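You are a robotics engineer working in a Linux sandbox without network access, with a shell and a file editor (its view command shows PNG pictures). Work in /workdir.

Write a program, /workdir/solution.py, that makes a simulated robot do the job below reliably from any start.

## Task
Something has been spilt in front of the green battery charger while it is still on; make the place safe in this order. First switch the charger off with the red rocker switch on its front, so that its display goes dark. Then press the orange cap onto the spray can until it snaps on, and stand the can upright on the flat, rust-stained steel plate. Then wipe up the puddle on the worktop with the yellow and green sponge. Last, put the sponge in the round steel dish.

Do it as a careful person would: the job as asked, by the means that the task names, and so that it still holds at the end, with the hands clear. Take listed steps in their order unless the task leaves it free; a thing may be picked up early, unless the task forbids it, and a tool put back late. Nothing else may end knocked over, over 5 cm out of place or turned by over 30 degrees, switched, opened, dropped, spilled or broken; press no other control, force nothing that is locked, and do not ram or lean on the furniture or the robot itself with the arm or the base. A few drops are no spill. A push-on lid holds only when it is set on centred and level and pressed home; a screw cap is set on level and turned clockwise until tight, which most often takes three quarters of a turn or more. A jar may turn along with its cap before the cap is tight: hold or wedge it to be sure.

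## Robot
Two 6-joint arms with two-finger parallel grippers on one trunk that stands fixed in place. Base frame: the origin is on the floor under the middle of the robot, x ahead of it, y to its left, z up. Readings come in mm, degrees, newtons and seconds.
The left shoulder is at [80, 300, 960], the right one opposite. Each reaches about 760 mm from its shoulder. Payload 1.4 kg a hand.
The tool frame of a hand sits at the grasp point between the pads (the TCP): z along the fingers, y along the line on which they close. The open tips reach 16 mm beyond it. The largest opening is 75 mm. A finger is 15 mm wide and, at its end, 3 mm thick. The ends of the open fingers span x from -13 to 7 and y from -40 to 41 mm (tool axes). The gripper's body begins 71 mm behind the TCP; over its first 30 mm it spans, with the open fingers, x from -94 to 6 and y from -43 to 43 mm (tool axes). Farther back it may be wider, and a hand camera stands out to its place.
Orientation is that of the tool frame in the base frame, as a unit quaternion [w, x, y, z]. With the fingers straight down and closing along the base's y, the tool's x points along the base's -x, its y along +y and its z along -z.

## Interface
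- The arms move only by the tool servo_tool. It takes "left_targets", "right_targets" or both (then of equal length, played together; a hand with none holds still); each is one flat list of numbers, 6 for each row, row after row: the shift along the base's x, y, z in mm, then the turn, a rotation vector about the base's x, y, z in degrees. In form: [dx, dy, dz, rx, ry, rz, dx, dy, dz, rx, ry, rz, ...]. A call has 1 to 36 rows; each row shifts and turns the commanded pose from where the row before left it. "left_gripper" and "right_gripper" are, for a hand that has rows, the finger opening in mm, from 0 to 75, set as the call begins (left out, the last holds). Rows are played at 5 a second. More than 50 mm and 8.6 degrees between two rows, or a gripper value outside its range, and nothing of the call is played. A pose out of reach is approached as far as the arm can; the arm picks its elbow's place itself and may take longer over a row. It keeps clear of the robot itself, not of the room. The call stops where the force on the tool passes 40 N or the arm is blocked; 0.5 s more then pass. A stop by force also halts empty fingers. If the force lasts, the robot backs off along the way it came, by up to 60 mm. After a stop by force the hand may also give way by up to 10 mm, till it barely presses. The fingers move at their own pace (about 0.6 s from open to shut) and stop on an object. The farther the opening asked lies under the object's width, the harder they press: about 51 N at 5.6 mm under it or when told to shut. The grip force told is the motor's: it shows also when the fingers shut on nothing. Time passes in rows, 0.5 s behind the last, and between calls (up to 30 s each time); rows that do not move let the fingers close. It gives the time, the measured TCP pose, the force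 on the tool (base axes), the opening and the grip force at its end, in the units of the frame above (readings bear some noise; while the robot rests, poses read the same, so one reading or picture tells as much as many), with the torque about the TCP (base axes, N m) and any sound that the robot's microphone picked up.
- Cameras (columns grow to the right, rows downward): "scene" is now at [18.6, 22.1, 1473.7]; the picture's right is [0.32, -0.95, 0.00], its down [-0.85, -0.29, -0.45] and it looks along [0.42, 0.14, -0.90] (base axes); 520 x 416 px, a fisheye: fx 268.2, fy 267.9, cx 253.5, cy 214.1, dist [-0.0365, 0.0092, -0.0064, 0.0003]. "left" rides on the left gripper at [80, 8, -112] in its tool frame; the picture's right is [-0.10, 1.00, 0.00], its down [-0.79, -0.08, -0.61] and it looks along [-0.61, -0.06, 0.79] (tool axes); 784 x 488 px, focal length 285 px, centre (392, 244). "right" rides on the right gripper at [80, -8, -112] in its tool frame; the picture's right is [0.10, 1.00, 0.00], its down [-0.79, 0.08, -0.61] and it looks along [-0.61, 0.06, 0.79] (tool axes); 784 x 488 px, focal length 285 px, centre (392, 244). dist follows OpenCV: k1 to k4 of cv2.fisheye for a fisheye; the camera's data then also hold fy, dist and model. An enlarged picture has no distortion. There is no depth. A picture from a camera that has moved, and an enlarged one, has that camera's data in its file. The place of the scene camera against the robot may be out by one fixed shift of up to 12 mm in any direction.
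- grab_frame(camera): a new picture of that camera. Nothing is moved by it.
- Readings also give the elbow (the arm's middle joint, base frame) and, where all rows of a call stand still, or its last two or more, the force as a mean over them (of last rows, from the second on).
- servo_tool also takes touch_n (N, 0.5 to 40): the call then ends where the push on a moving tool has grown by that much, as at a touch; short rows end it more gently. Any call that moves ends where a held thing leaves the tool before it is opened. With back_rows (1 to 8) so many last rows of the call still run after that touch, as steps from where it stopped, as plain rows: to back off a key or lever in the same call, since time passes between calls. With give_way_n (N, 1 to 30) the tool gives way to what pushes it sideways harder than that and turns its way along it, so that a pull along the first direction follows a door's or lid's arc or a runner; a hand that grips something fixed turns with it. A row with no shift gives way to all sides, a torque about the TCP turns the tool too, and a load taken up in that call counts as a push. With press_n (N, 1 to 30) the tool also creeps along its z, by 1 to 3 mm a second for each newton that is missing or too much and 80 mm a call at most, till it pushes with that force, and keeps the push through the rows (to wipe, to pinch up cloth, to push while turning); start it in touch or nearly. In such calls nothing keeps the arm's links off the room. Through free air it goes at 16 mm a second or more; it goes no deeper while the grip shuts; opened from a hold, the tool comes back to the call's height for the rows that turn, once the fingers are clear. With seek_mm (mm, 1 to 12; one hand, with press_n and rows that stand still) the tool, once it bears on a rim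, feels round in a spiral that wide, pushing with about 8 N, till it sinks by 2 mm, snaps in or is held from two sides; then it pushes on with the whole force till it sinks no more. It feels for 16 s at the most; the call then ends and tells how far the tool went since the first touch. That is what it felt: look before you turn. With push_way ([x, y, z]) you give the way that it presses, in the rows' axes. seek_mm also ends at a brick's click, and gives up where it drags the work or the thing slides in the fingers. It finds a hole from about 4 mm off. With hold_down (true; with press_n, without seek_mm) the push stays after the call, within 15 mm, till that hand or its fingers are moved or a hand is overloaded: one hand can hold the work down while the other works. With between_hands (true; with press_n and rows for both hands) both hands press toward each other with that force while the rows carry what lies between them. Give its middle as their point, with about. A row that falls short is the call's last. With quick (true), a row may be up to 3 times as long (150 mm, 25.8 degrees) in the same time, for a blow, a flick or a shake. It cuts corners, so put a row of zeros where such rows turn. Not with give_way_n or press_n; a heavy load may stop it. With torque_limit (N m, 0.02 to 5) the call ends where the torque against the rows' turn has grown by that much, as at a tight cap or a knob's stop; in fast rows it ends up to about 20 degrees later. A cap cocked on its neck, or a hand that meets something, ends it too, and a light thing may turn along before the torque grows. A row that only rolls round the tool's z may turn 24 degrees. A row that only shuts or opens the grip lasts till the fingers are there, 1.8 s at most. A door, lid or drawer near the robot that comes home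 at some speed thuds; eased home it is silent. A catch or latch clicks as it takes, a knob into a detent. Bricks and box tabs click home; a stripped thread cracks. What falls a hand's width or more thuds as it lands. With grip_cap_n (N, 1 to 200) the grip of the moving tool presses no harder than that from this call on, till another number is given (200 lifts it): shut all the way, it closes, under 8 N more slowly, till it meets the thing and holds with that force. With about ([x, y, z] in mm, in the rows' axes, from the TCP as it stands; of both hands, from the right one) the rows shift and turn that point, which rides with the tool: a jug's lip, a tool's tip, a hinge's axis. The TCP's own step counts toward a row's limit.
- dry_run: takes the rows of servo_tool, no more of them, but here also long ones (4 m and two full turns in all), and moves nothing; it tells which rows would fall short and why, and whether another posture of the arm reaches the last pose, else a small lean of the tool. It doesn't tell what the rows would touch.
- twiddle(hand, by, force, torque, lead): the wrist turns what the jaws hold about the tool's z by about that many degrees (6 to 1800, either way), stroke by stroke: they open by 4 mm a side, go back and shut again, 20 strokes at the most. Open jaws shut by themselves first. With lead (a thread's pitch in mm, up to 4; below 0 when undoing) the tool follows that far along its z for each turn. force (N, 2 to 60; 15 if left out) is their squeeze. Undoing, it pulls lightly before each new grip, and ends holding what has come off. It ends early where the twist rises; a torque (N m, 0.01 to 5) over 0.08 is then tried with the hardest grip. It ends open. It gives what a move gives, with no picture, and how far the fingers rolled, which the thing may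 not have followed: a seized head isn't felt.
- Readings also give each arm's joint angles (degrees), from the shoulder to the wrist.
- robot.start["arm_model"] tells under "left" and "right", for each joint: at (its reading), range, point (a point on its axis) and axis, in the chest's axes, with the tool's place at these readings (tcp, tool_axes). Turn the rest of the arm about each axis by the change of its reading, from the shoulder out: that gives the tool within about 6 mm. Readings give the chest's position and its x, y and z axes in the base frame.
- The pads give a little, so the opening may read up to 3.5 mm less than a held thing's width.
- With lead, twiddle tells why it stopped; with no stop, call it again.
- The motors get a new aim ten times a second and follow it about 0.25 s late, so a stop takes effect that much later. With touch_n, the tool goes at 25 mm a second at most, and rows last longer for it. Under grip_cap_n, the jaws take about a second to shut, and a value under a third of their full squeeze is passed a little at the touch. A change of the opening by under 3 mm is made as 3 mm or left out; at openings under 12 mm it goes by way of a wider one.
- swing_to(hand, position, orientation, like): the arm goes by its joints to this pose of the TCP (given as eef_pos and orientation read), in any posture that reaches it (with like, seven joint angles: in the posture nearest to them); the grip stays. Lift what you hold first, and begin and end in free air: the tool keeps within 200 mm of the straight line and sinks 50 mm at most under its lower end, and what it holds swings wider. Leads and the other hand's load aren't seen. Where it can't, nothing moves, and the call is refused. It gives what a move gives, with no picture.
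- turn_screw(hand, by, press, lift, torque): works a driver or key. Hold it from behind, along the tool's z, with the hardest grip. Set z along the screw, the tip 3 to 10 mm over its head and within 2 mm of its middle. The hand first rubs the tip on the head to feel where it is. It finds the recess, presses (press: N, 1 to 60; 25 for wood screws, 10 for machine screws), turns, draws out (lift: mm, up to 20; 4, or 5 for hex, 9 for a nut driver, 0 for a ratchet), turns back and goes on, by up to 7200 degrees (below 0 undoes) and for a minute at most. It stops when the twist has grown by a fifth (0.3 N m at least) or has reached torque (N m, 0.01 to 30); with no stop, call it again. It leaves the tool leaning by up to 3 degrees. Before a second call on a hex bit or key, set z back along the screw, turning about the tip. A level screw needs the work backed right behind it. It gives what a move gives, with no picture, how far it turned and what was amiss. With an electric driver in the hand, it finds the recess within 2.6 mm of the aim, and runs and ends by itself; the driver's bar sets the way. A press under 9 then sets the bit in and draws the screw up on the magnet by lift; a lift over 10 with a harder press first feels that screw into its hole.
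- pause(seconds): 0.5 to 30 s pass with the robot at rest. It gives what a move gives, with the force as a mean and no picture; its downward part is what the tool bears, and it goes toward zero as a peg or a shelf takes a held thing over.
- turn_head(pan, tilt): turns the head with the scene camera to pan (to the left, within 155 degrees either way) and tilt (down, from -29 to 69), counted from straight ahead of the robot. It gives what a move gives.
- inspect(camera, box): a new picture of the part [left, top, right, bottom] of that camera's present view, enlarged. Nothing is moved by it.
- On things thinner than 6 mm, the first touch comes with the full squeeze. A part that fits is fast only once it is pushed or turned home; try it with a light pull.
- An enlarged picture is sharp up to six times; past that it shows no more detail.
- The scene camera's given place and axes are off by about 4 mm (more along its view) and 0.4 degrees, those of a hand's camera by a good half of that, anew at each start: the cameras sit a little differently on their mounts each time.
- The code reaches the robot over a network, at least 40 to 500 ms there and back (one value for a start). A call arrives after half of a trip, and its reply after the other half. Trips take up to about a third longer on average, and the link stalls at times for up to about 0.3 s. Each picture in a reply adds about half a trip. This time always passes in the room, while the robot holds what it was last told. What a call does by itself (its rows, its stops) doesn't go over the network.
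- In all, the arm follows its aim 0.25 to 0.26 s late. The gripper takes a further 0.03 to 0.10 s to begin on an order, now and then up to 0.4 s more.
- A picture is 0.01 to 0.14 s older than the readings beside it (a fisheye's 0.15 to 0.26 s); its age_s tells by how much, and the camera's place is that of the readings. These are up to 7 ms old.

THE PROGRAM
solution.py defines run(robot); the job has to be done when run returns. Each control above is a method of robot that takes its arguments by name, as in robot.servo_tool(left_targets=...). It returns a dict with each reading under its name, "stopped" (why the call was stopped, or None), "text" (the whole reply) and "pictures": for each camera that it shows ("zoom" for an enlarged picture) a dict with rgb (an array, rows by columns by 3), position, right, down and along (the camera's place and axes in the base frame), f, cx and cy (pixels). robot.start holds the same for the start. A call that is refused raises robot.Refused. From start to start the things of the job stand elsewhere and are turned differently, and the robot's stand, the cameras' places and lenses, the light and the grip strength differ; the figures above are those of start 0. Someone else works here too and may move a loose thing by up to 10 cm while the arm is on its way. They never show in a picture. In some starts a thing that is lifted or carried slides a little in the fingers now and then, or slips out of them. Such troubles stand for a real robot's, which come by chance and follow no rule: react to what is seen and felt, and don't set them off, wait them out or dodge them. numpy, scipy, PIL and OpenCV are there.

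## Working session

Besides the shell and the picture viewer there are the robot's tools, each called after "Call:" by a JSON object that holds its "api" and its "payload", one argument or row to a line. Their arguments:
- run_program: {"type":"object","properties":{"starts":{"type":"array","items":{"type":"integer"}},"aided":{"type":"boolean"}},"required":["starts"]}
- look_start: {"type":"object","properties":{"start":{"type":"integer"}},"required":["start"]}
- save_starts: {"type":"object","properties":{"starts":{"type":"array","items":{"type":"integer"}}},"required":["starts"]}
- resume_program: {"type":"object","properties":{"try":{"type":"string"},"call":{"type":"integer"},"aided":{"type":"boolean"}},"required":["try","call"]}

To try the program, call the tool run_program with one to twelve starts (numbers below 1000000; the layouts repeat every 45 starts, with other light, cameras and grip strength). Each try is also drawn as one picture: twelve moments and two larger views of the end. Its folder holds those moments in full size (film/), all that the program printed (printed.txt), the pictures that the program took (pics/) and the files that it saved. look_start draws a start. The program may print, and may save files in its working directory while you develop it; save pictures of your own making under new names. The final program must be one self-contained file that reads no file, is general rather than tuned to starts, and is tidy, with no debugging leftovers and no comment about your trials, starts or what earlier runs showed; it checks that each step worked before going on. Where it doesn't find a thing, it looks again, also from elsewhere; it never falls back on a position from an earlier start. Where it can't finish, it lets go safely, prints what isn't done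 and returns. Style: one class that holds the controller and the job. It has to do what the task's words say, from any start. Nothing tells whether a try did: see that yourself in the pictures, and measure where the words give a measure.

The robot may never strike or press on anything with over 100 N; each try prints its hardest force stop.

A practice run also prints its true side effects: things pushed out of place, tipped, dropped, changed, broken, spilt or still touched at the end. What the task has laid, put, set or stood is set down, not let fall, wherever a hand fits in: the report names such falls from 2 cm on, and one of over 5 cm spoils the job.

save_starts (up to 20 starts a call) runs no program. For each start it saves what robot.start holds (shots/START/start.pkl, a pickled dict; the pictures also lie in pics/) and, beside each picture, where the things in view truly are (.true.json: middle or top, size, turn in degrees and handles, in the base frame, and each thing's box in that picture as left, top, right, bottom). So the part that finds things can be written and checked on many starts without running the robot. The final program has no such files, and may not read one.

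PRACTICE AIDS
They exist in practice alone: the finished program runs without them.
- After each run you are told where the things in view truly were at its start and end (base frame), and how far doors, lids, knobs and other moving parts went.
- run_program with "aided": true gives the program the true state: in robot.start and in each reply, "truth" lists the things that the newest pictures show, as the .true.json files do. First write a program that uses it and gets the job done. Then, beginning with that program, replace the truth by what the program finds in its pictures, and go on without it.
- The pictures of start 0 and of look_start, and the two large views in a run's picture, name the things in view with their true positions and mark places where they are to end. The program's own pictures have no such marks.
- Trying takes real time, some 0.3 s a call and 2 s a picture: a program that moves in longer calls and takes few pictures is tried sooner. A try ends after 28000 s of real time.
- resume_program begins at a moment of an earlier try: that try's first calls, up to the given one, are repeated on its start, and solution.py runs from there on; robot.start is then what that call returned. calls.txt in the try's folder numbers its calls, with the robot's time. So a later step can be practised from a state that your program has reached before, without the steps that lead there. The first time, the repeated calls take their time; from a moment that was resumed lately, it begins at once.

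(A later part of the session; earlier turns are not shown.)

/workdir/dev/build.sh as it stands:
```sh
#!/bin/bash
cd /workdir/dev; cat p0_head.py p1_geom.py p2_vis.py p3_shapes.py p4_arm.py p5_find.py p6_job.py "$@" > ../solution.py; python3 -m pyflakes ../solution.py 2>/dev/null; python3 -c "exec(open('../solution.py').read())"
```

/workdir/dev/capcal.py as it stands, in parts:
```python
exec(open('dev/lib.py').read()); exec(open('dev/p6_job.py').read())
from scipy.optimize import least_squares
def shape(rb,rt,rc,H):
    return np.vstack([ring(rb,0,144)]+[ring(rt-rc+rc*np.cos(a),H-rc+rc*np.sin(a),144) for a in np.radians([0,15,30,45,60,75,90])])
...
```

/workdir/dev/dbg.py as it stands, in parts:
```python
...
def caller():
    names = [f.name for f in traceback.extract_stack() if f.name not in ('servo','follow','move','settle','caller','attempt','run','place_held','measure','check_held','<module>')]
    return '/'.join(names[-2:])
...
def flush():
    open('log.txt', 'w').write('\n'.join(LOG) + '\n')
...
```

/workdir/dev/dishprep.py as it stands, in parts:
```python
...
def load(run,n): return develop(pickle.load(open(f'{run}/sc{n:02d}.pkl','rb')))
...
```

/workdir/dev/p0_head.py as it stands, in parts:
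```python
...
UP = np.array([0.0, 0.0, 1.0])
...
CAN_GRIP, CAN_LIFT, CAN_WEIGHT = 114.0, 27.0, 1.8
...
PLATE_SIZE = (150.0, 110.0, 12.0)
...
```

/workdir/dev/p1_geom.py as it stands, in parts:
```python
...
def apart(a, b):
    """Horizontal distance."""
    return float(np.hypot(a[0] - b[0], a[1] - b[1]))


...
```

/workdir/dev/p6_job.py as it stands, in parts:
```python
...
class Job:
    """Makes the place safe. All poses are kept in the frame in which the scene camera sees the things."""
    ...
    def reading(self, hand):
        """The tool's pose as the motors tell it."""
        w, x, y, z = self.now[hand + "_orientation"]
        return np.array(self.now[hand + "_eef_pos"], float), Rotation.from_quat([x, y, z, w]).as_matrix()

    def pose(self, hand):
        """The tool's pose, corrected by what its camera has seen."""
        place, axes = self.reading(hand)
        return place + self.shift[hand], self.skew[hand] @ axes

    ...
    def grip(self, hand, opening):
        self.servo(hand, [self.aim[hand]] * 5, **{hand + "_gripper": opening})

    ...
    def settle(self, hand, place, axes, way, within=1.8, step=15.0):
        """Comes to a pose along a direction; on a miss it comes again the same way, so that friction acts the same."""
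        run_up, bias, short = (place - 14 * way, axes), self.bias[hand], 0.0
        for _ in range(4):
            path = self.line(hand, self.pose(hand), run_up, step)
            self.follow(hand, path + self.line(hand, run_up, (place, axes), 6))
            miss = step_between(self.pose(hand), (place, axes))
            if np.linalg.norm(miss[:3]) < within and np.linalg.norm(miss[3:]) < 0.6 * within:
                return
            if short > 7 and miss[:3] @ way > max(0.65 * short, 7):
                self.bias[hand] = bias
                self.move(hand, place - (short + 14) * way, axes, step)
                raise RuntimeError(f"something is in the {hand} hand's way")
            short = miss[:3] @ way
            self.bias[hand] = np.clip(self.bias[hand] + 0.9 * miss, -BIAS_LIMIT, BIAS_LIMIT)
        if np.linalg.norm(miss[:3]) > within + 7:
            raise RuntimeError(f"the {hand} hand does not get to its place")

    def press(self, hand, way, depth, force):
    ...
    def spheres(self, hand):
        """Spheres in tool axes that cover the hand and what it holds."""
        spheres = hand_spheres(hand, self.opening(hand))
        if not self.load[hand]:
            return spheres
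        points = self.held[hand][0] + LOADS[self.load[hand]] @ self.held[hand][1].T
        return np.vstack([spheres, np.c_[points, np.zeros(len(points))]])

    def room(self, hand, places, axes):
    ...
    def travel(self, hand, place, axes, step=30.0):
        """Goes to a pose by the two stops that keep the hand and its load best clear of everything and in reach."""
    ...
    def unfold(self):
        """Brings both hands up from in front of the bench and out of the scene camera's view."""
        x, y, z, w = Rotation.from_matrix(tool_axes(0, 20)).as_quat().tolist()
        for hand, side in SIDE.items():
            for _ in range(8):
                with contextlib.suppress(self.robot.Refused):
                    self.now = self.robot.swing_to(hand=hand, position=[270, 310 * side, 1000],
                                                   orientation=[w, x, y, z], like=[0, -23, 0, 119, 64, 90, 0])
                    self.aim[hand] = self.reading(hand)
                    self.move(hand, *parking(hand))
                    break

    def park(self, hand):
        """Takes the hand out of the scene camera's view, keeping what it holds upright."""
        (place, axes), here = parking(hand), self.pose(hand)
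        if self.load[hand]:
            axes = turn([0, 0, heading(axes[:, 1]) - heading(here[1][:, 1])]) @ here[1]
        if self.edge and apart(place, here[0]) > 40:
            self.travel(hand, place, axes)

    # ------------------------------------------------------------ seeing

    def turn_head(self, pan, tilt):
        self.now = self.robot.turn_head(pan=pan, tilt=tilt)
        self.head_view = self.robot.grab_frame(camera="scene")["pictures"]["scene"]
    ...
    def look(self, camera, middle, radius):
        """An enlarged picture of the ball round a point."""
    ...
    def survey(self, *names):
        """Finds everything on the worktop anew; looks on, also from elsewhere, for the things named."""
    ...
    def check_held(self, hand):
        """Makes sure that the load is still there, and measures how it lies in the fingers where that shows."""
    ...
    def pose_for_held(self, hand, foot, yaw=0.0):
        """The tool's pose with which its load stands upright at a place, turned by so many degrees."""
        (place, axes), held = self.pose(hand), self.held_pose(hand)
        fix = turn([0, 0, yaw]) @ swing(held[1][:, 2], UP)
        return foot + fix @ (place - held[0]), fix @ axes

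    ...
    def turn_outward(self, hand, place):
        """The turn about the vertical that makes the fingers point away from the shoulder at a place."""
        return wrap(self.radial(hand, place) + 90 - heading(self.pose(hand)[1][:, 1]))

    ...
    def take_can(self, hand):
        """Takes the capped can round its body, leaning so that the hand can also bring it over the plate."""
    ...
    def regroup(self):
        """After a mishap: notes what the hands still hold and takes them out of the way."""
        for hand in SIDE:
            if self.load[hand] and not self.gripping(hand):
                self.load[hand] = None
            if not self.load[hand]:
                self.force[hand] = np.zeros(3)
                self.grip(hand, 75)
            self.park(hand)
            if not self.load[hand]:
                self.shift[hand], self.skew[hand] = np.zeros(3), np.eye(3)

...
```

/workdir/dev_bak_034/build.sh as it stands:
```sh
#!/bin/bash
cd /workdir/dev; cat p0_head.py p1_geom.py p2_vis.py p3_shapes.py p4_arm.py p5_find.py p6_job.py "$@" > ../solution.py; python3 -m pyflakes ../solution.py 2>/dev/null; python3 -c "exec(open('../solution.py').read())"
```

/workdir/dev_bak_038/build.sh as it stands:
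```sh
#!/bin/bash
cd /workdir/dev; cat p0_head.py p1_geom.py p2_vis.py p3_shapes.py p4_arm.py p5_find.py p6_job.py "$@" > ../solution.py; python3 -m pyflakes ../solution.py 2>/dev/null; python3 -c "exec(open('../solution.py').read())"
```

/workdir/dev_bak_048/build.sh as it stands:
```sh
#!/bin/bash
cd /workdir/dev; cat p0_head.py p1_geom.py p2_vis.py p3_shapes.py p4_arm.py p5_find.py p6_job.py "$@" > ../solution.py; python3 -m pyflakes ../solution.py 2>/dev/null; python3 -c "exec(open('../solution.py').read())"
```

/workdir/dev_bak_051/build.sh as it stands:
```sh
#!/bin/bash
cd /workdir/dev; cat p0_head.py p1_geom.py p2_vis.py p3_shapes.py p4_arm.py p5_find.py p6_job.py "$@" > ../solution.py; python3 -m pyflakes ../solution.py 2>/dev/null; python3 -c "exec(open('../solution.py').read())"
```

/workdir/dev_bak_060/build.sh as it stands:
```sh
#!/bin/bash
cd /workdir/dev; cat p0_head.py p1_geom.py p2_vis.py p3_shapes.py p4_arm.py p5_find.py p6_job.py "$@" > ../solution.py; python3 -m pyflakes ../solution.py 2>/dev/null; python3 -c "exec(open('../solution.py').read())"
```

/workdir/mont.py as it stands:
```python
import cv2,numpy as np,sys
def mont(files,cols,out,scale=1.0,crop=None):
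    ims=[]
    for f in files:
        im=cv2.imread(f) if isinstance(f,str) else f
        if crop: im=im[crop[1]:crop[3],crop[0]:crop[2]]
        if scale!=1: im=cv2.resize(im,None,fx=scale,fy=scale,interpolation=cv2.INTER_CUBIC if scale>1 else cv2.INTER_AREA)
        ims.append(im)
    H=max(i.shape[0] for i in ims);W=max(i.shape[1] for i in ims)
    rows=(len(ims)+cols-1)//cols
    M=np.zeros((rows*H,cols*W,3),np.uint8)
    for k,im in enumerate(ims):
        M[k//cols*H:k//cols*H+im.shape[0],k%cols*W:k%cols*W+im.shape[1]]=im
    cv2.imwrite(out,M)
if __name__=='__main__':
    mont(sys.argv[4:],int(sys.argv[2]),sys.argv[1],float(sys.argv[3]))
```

View /workdir/runs/062_start235/film.png

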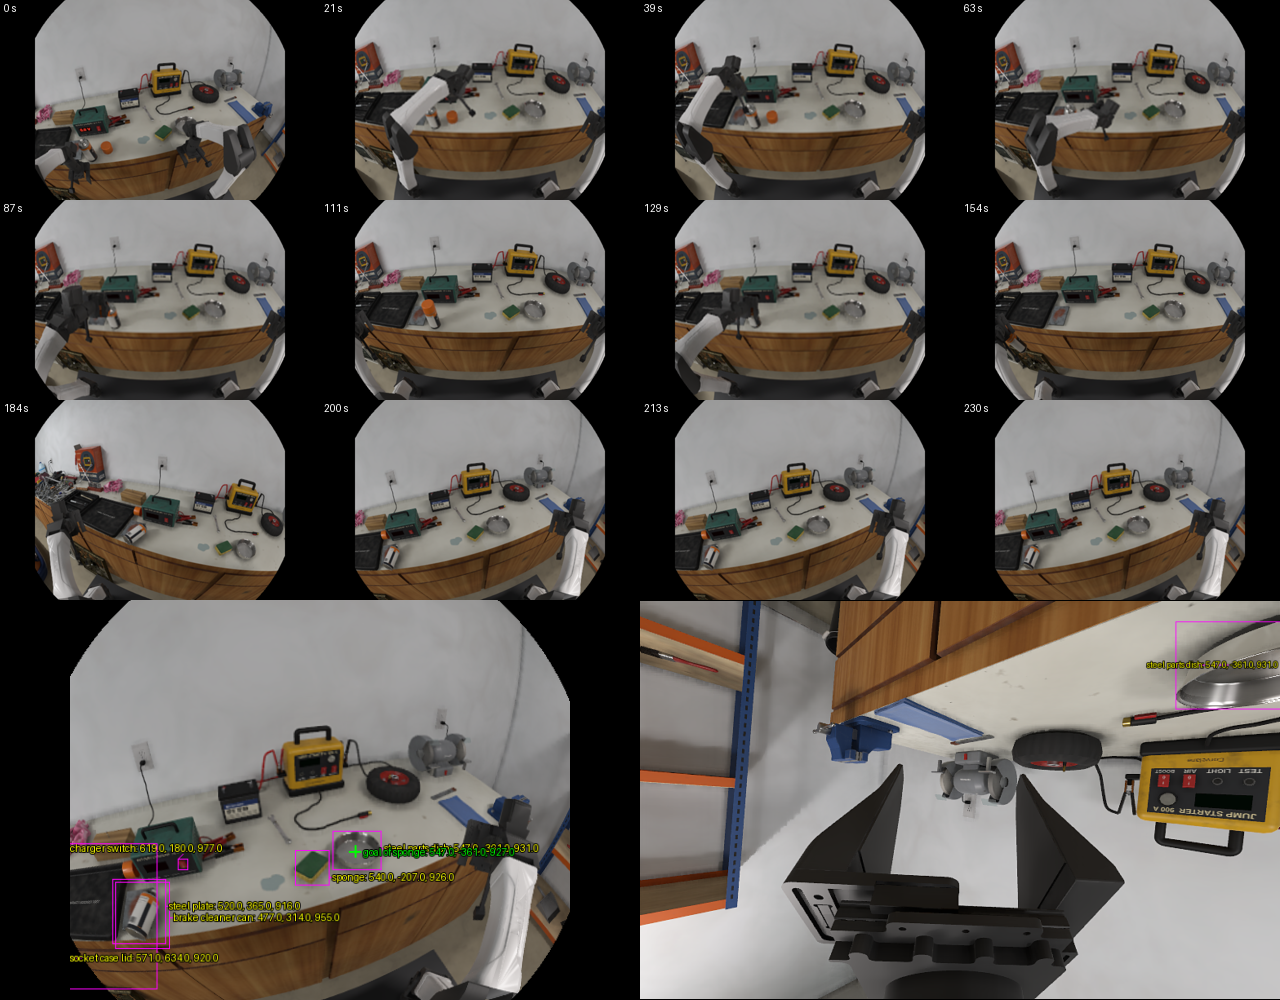

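```bash
cd /workdir; python3 - <<'E'
import glob,json,cv2,numpy as np
from mont import mont
ims=[]
for f in sorted(glob.glob('runs/062_start235/pics/*_zoom.json')):
    n=int(f.split('/')[-1][:3])
    j=json.load(open(f))
    if 108<=n<=150 and (j['position'][2]<1400 or n in (121,143,147)):
        im=cv2.imread(f[:-4]+'png')
        if j['position'][2]<1400: im=im[::-1,::-1].copy()
        s=380/max(im.shape[:2]); im=cv2.resize(im,None,fx=s,fy=s,interpolation=cv2.INTER_AREA)
        cv2.putText(im,f"{n} {[round(x) for x in j['position']]}",(5,22),0,0.6,(0,0,255),2); ims.append(im)
        print(n,[round(x) for x in j['position']],np.round(j['along'],2), j.get('time'))
mont(ims,4,'peek.png')
E
```

```text
109 [268, 269, 1021] [ 0.97 -0.23  0.04] None
118 [324, 264, 1050] [ 0.97 -0.23  0.04] None
121 [332, 278, 1050] [ 0.99 -0.16  0.05] None
123 [343, 295, 1049] [ 0.99 -0.11  0.04] None
125 [356, 310, 1049] [ 1.   -0.06  0.05] None
143 [383, 349, 1063] [1.   0.06 0.07] None
146 [384, 348, 1050] [1.   0.06 0.06] None
147 [45, 0, 1500] [ 0.71  0.   -0.71] None
148 [384, 348, 1050] [1.   0.06 0.06] None
```

View /workdir/peek.png

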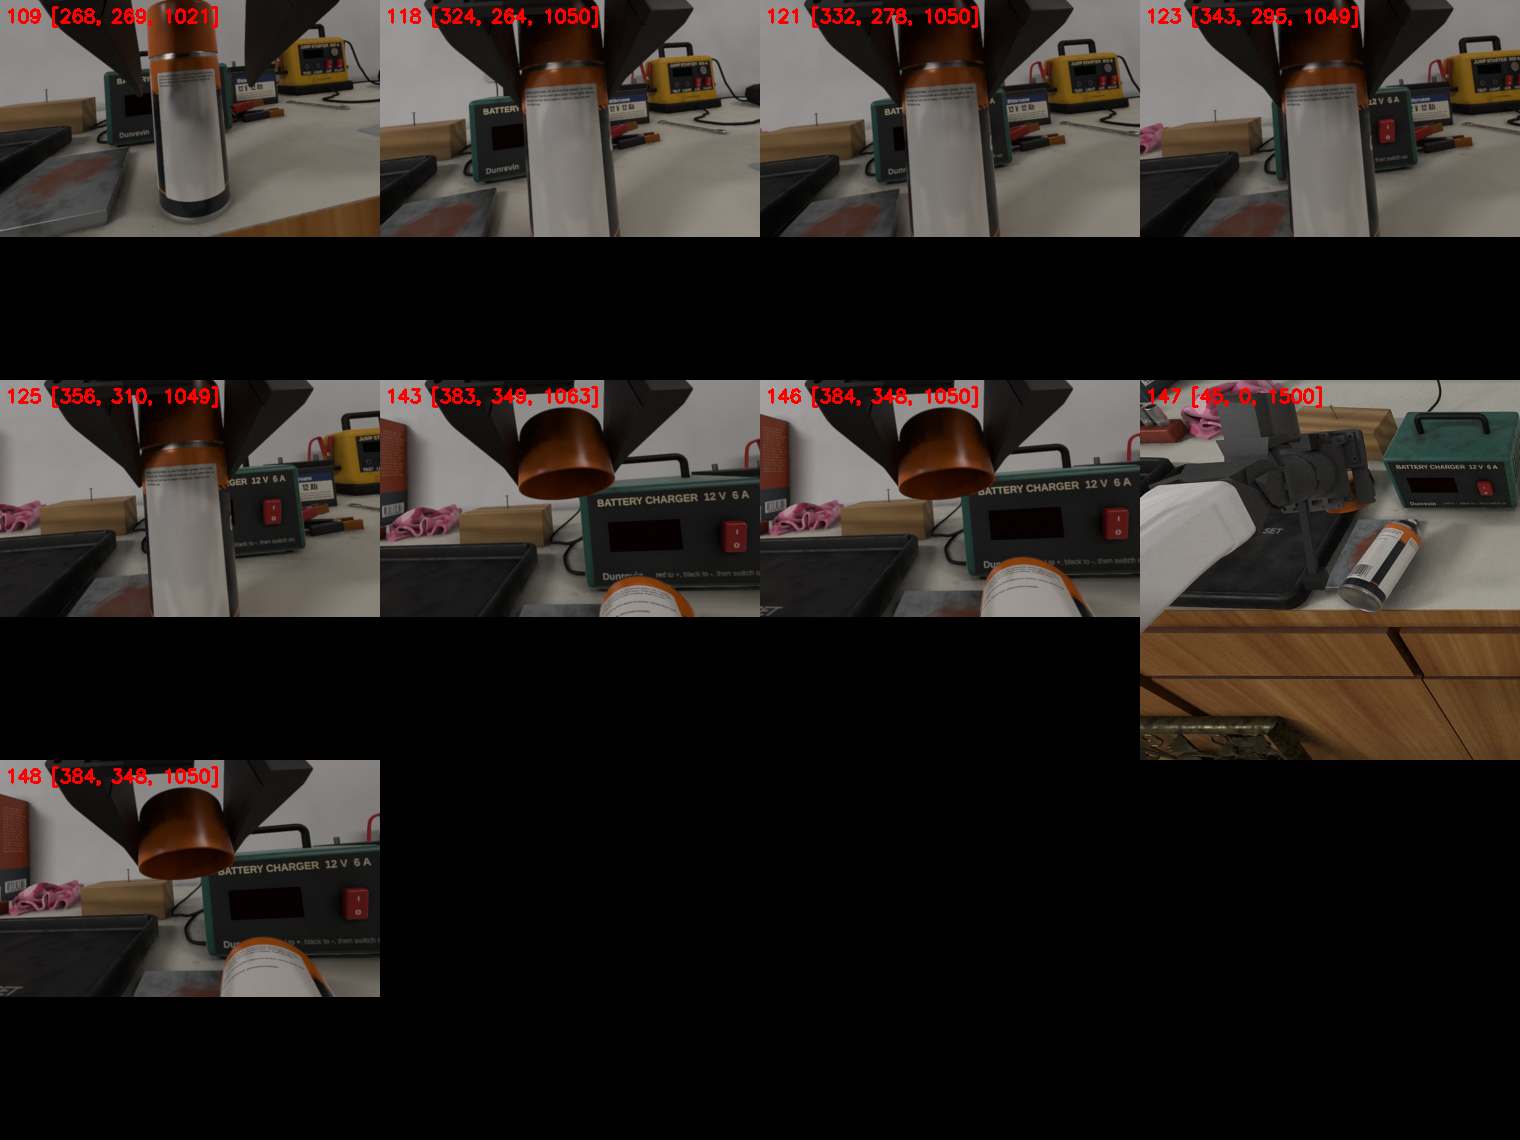

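```bash
cd /workdir; cat > dev/peek.py <<'E'

def run(robot):
    np.set_printoptions(precision=1, suppress=True, linewidth=200)
    print(*[l for l in robot.start['text'].split('\n') if not l.startswith(('right','chest','head','left_j','left_el','left_or'))])
    job = Job(robot)
    p, a = job.reading('left')
    job.head_view = robot.grab_frame(camera='scene')['pictures']['scene']
    cv2.imwrite('peek_scene.png', job.look('scene', p - 50 * UP, 170)['rgb'][..., ::-1])
    cv2.imwrite('peek_left.png', robot.grab_frame(camera='left')['pictures']['left']['rgb'][::-1, ::-1, ::-1])
E
dev/build.sh peek.py
```

```text
(no output)
```

Call:
{"api": "resume_program", "payload": {
  "try": "062_start235",
  "call": 107
}}

```text
start 235: the program ran to its end; ended at 143 s after 3 calls; force stops 0; side effects: lubricant can/cap is still touched; sponge was laid on the spill, not wiped over it; picture: runs/063_start235/film.png
truly, at the start (base frame, mm): charger switch middle [619.0, 180.0, 979.0], turned to 12.0 degrees (shut -12.0, open 12.0); brake cleaner can middle [457.0, 236.0, 991.0], turned 26.0 degrees; steel plate middle [520.0, 365.0, 916.0], turned 0.0 degrees; sponge middle [540.0, -207.0, 926.0]; steel parts dish middle [547.0, -361.0, 931.0], turned 8.0 degrees; lid middle [500.0, 140.0, 933.0], turned -90.0 degrees; eighth drawer middle [610.0, -505.0, 757.0], slid to 0.0 (shut 0.0, open 420.0); battery charger middle [700.0, 240.0, 997.0], turned -90.0 degrees; seventh drawer middle [610.0, 49.0, 757.0], slid to 0.0 (shut 0.0, open 420.0); socket case lid middle [571.0, 634.0, 920.0], turned to -0.0 degrees (shut 180.0, open 0.0); red charger lead middle [717.0, 187.0, 921.0]; black charger lead middle [730.0, 236.0, 915.0]; sixth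 drawer middle [610.0, 580.0, 757.0], slid to 0.0 (shut 0.0, open 420.0)
truly, at the end (base frame, mm): charger switch middle [619.0, 180.0, 977.0], turned to -12.0 degrees (shut -12.0, open 12.0); brake cleaner can middle [511.0, 322.0, 1004.0], turned 29.0 degrees; steel plate middle [520.0, 365.0, 916.0], turned 0.0 degrees; sponge middle [540.0, -207.0, 926.0]; steel parts dish middle [547.0, -361.0, 931.0], turned 8.0 degrees; lid middle [511.0, 324.0, 1076.0], turned -130.0 degrees; battery charger middle [700.0, 240.0, 997.0], turned -90.0 degrees; black charger lead middle [730.0, 236.0, 915.0]; red charger lead middle [717.0, 187.0, 921.0]; socket case lid middle [571.0, 634.0, 920.0], turned to -0.0 degrees (shut 180.0, open 0.0); red charger clamp middle [737.0, 55.0, 936.0], turned -162.0 degrees; black charger clamp middle [705.0, 33.0, 919.0], turned 180.0 degrees; nail middle [830.0, 530.0, 998.0], slid to 0.0 (shut 0.0, open 32.0); timber block middle [830.0, 530.0, 948.0], turned -94.0 degrees; sixth drawer middle [610.0, 580.0, 757.0], slid to 0.0 (shut 0.0, open 420.0); seventh drawer middle [610.0, 49.0, 757.0], slid to 0.0 (shut 0.0, open 420.0)
truly, parts that move: charger switch turns from -12 (shut) to 12 (open) degrees: 12 at the start, -12 to 12 on the way, -12 at the end; eighth drawer slides from 0 (shut) to 420 (open) mm: 0 at the start, 0 to 0 on the way, 0 at the end; seventh drawer slides from 0 (shut) to 420 (open) mm: 0 at the start, 0 to 0 on the way, 0 at the end; socket case lid turns from 180 (shut) to 0 (open) degrees: -0 at the start, -0 to -0 on the way, -0 at the end; sixth drawer slides from 0 (shut) to 420 (open) mm: 0 at the start, 0 to 0 on the way, 0 at the end; nail slides from 0 (shut) to 32 (open) mm: 0 at the start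, 0 to 0 on the way, 0 at the end
time: 142.6 left_eef_pos: [511.9, 326.7, 1067.3] left_wrist_force: [-2.5, -1.1, -0.8] left_wrist_torque: [0.07, 0.16, 0.04] left_opening: 65.4 left_grip_force: 52.9 left joints allow a turn about the tool's z of: [120.0, -120.0]
```

Call:
{"api": "resume_program", "payload": {
  "try": "062_start235",
  "call": 110
}}

```text
start 235: the program ran to its end; ended at 147 s after 3 calls; force stops 0; side effects: lubricant can/cap is still touched; sponge was laid on the spill, not wiped over it; picture: runs/064_start235/film.png
truly, at the start (base frame, mm): charger switch middle [619.0, 180.0, 979.0], turned to 12.0 degrees (shut -12.0, open 12.0); brake cleaner can middle [457.0, 236.0, 991.0], turned 26.0 degrees; steel plate middle [520.0, 365.0, 916.0], turned 0.0 degrees; sponge middle [540.0, -207.0, 926.0]; steel parts dish middle [547.0, -361.0, 931.0], turned 8.0 degrees; lid middle [500.0, 140.0, 933.0], turned -90.0 degrees; eighth drawer middle [610.0, -505.0, 757.0], slid to 0.0 (shut 0.0, open 420.0); battery charger middle [700.0, 240.0, 997.0], turned -90.0 degrees; seventh drawer middle [610.0, 49.0, 757.0], slid to 0.0 (shut 0.0, open 420.0); socket case lid middle [571.0, 634.0, 920.0], turned to -0.0 degrees (shut 180.0, open 0.0); red charger lead middle [717.0, 187.0, 921.0]; black charger lead middle [730.0, 236.0, 915.0]; sixth drawer middle [610.0, 580.0, 757.0], slid to 0.0 (shut 0.0, open 420.0)
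truly, at the end (base frame, mm): charger switch middle [619.0, 180.0, 977.0], turned to -12.0 degrees (shut -12.0, open 12.0); brake cleaner can middle [511.0, 323.0, 1004.0], turned 30.0 degrees; steel plate middle [520.0, 365.0, 916.0], turned 0.0 degrees; sponge middle [540.0, -207.0, 926.0]; steel parts dish middle [547.0, -361.0, 931.0], turned 8.0 degrees; lid middle [510.0, 326.0, 1076.0], turned -129.0 degrees; battery charger middle [700.0, 240.0, 997.0], turned -90.0 degrees; black charger lead middle [730.0, 236.0, 915.0]; red charger lead middle [717.0, 187.0, 921.0]; socket case lid middle [571.0, 634.0, 920.0], turned to -0.0 degrees (shut 180.0, open 0.0); red charger clamp middle [737.0, 55.0, 936.0], turned -162.0 degrees; black charger clamp middle [705.0, 33.0, 919.0], turned 180.0 degrees; nail middle [830.0, 530.0, 998.0], slid to 0.0 (shut 0.0, open 32.0); timber block middle [830.0, 530.0, 948.0], turned -94.0 degrees; sixth drawer middle [610.0, 580.0, 757.0], slid to 0.0 (shut 0.0, open 420.0); seventh drawer middle [610.0, 49.0, 757.0], slid to 0.0 (shut 0.0, open 420.0)
truly, parts that move: charger switch turns from -12 (shut) to 12 (open) degrees: 12 at the start, -12 to 12 on the way, -12 at the end; eighth drawer slides from 0 (shut) to 420 (open) mm: 0 at the start, 0 to 0 on the way, 0 at the end; seventh drawer slides from 0 (shut) to 420 (open) mm: 0 at the start, 0 to 0 on the way, 0 at the end; socket case lid turns from 180 (shut) to 0 (open) degrees: -0 at the start, -0 to -0 on the way, -0 at the end; sixth drawer slides from 0 (shut) to 420 (open) mm: 0 at the start, 0 to 0 on the way, 0 at the end; nail slides from 0 (shut) to 32 (open) mm: 0 at the start, 0 to 0 on the way, 0 at the end
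time: 146.2 left_eef_pos: [510.3, 328.5, 1066.4] left_wrist_force: [4.7, -1.1, 3.6] left_wrist_torque: [0.07, -0.07, 0.02] left_opening: 65.4 left_grip_force: 52.6 left joints allow a turn about the tool's z of: [120.0, -120.0]
```

Call:
{"api": "resume_program", "payload": {
  "try": "062_start235",
  "call": 113
}}

```text
start 235: the program ran to its end; ended at 153 s after 3 calls; force stops 0; side effects: lubricant can/cap is still touched; sponge was laid on the spill, not wiped over it; picture: runs/065_start235/film.png
truly, at the start (base frame, mm): charger switch middle [619.0, 180.0, 979.0], turned to 12.0 degrees (shut -12.0, open 12.0); brake cleaner can middle [457.0, 236.0, 991.0], turned 26.0 degrees; steel plate middle [520.0, 365.0, 916.0], turned 0.0 degrees; sponge middle [540.0, -207.0, 926.0]; steel parts dish middle [547.0, -361.0, 931.0], turned 8.0 degrees; lid middle [500.0, 140.0, 933.0], turned -90.0 degrees; eighth drawer middle [610.0, -505.0, 757.0], slid to 0.0 (shut 0.0, open 420.0); battery charger middle [700.0, 240.0, 997.0], turned -90.0 degrees; seventh drawer middle [610.0, 49.0, 757.0], slid to 0.0 (shut 0.0, open 420.0); socket case lid middle [571.0, 634.0, 920.0], turned to -0.0 degrees (shut 180.0, open 0.0); red charger lead middle [717.0, 187.0, 921.0]; black charger lead middle [730.0, 236.0, 915.0]; sixth drawer middle [610.0, 580.0, 757.0], slid to 0.0 (shut 0.0, open 420.0)
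truly, at the end (base frame, mm): charger switch middle [619.0, 180.0, 977.0], turned to -12.0 degrees (shut -12.0, open 12.0); brake cleaner can middle [239.0, 515.0, 1037.0], turned 77.0 degrees; steel plate middle [520.0, 365.0, 916.0], turned 0.0 degrees; sponge middle [540.0, -207.0, 926.0]; steel parts dish middle [547.0, -361.0, 931.0], turned 8.0 degrees; lid middle [237.0, 516.0, 1109.0], turned -82.0 degrees; socket case lid middle [571.0, 634.0, 920.0], turned to -0.0 degrees (shut 180.0, open 0.0)
truly, parts that move: charger switch turns from -12 (shut) to 12 (open) degrees: 12 at the start, -12 to 12 on the way, -12 at the end; eighth drawer slides from 0 (shut) to 420 (open) mm: 0 at the start, 0 to 0 on the way, 0 at the end; seventh drawer slides from 0 (shut) to 420 (open) mm: 0 at the start, 0 to 0 on the way, 0 at the end; socket case lid turns from 180 (shut) to 0 (open) degrees: -0 at the start, -0 to -0 on the way, -0 at the end; sixth drawer slides from 0 (shut) to 420 (open) mm: 0 at the start, 0 to 0 on the way, 0 at the end; nail slides from 0 (shut) to 32 (open) mm: 0 at the start, 0 to 0 on the way, 0 at the end
time: 152.8 left_eef_pos: [240.4, 512.6, 1103.5] left_wrist_force: [-1.2, 0.4, -3.7] left_mean force: [-1.15, 0.43, -3.91] left_wrist_torque: [-0.04, 0.08, -0.03] left_opening: 65.4 left_grip_force: 52.4
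```

```bash
cd /workdir; cp final_061.py solution.py; python3 mont.py peek.png 3 0.66 runs/06[345]_start235/peek_scene.png runs/06[345]_start235/peek_left.png
```

```text
(no output)
```

View /workdir/peek.png

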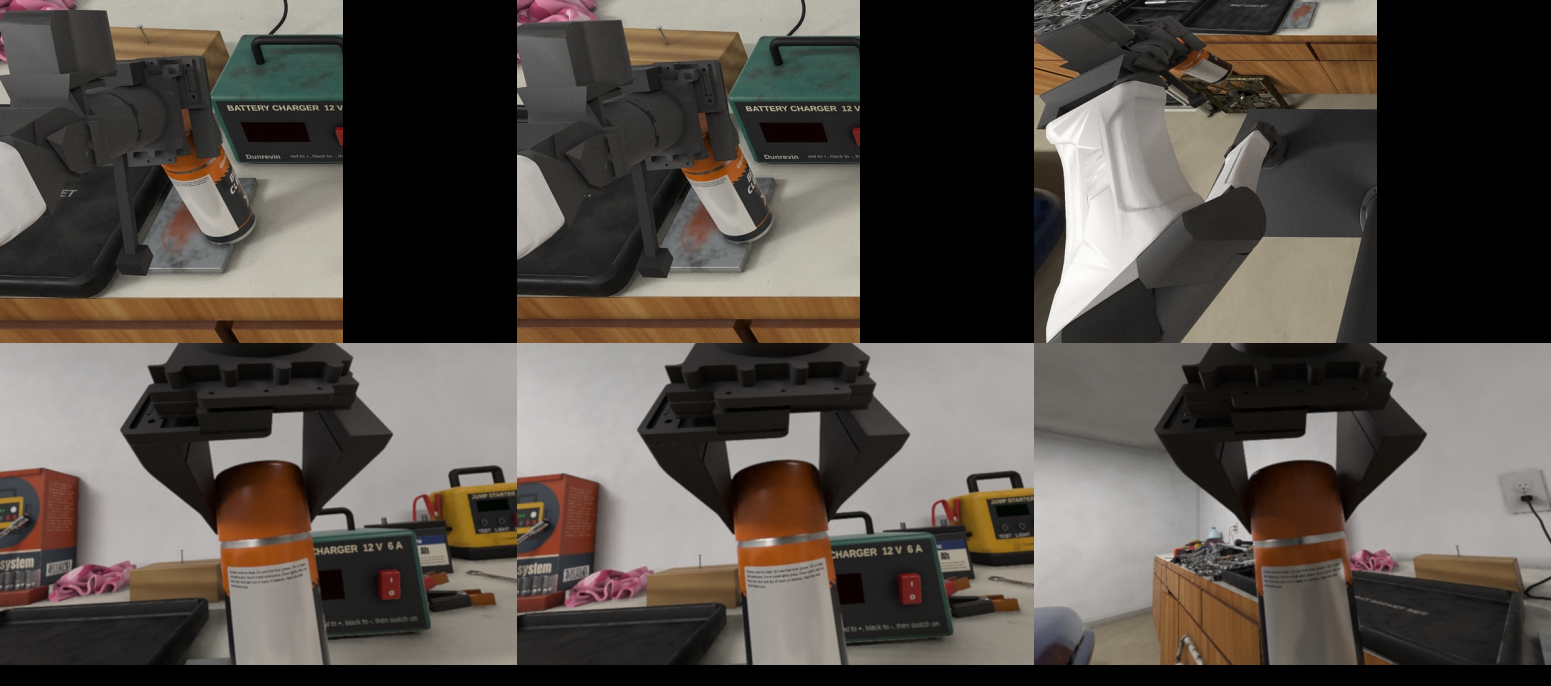

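```bash
cd /workdir; python3 - <<'E'
p='dev/p6_job.py'; s=open(p).read()
def sub(old,new):
    global s
    assert s.count(old)==1, old
    s=s.replace(old,new)
sub('''        if np.linalg.norm(miss[:3]) > within + 7:
            raise''','''        if np.linalg.norm(miss[:3]) > within + 7:
            self.bias[hand] = bias
            raise''')
sub('''        if self.load[hand]:
            self.survey("plate")
        else:
            self.survey("capped can", "plate")
            self.take_can(hand)
        top = self.things["plate"][0] + PLATE_SIZE[2] * UP
        if apart(self.pose(hand)[0], top) > 260:
            self.travel(hand, *self.pose_for_held(hand, top + CAN_LIFT * UP, self.turn_outward(hand, top)))
''','''        if not self.load[hand]:
            self.survey("capped can", "plate")
            self.take_can(hand)
''')
sub('''        """After a mishap: notes what the hands still hold and takes them out of the way."""
''','''        """After a mishap: notes what the hands still hold and takes them out of the way, save one with the can."""
''')
sub('''            if not self.load[hand]:
                self.force[hand] = np.zeros(3)
                self.grip(hand, 75)
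            self.park(hand)
''','''            if self.load[hand] == "capped can":
                continue
            if not self.load[hand]:
                self.force[hand] = np.zeros(3)
                self.grip(hand, 75)
            self.park(hand)
''')
sub('''            if self.load[hand]:
                self.survey()
''','''            if self.load[hand]:
                self.check_held(hand)
                self.survey()
''')
open(p,'w').write(s)
E
sed -n 262,280p dev/p6_job.py; grep -n "def carry_can" -A 42 dev/p6_job.py
```

```text
        found = {name: seen[:2] for name, seen in found.items()}
        self.things.update(found)
        for name in names:
            if name not in found:
                raise RuntimeError(f"the {name} is not to be seen")
        if not self.edge:
            raise RuntimeError("the worktop's edge is not to be seen")
        self.things = found

    def recheck(self, near, *left_out):
        """Tells which loose things round a point the scene camera shows, past the arm, to have been moved."""
        pic, moved = self.look("scene", near, 260), []
        for name, (place, _) in list(self.things.items()):
            if name not in ("charger", "rocker", *left_out) and apart(place, near) < 250:
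                seen = SPOTTERS[name](pic)
                if seen and seen[2] > 0.45 and 20 < apart(seen[0], place) < 130:
                    self.things[name] = seen[:2]
                    moved.append(name)
        return moved
585:    def carry_can(self, hand, foot):
586-        """Brings the can's foot to a place in short stages, minding after each how it hangs in the fingers."""
587-        for _ in range(30):
588-            self.check_held(hand)
589-            here = self.held_pose(hand)[0]
590-            way = (foot - here) * [1, 1, 0]
591-            beside = min(distance_to(obstacle, np.r_[here[:2], WORKTOP]) for obstacle in self.obstacles("worktop"))
592-            if self.pose(hand)[0][2] - here[2] > CAN_GRIP + self.slide_limit and beside > CAN_RADIUS + 8:
593-                self.slide_limit += 10
594-                self.press(hand, -UP, max(here[2] - WORKTOP, 1), 2.5)
595-                self.release(hand)
596-                raise RuntimeError("the can has slid down in the fingers")
597-            if abs(foot[2] - here[2]) > 8:
598-                goal = here + (foot[2] - here[2]) * UP
599-            elif np.linalg.norm(way) > 5:
600-                goal = foot - way * max(1 - 28 / np.linalg.norm(way), 0)
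601-            else:
602-                return
603-            yaw = np.clip(self.turn_outward(hand, goal), -8, 8)
604-            self.settle(hand, *self.pose_for_held(hand, goal, yaw), np.zeros(3), 5, 12)
605-        raise RuntimeError("the can does not get over the plate")
606-
607-    def stand_can(self, hand="left"):
608-        if not self.load[hand]:
609-            self.survey("capped can", "plate")
610-            self.take_can(hand)
611-        for _ in range(2):
612-            self.recheck(self.things["plate"][0])
613-            self.carry_can(hand, self.things["plate"][0] + CAN_LIFT * UP)
614-        self.set_down(hand, self.things["plate"][0] + PLATE_SIZE[2] * UP)
615-        self.park(hand)
616-        self.survey("capped can", "plate")
617-        if apart(self.raised("capped can", PLATE_SIZE[2]), self.things["plate"][0]) > 30:
618-            raise RuntimeError("the can is not on the plate")
619-
620-    # ------------------------------------------------------------ the sponge
621-
622-    def sponge_grasps(self, hand, sponge, choices):
623-        """Tool poses across a sponge's width, for rows of yaw, lean, side tilt and two offsets, and their merit."""
624-        place, angle = sponge[0], heading(sponge[1][:, 0])
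625-        yaw, lean, tilt, along, across = choices.T
626-        frames = (turn(np.outer(yaw + angle, UP)) @ turn(np.outer(tilt, [1, 0, 0]))
627-                  @ turn(np.outer(-lean, [0, 1, 0])) @ tool_axes(0, 0))
```

```bash
cd /workdir; python3 - <<'E'
p='dev/p6_job.py'; s=open(p).read()
old='''                self.check_held(hand)
                self.survey()
'''
new='''                self.check_held(hand)
                self.park(hand)
                self.survey()
'''
assert s.count(old)==1
open(p,'w').write(s.replace(old,new))
E
cat > dev/dbg_retry.py <<'E'

class Dbg2(Dbg):
    """Breaks stand_can off on purpose, twice, to exercise the retry."""
    stage, broken = 0, False
    def settle(self, hand, *a, **k):
        super().settle(hand, *a, **k)
        if self.load[hand] == 'capped can':
            self.stage += 1
            if self.stage == 4: raise RuntimeError('test break in the carry')
            if 'set_down' in caller() and not self.broken:
                self.broken = True
                raise RuntimeError('test break at the set-down')
def run(robot):
    try: Dbg2(robot).run()
    finally: flush()
E
dev/build.sh dbg.py dbg_retry.py
```

```text
(no output)
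```

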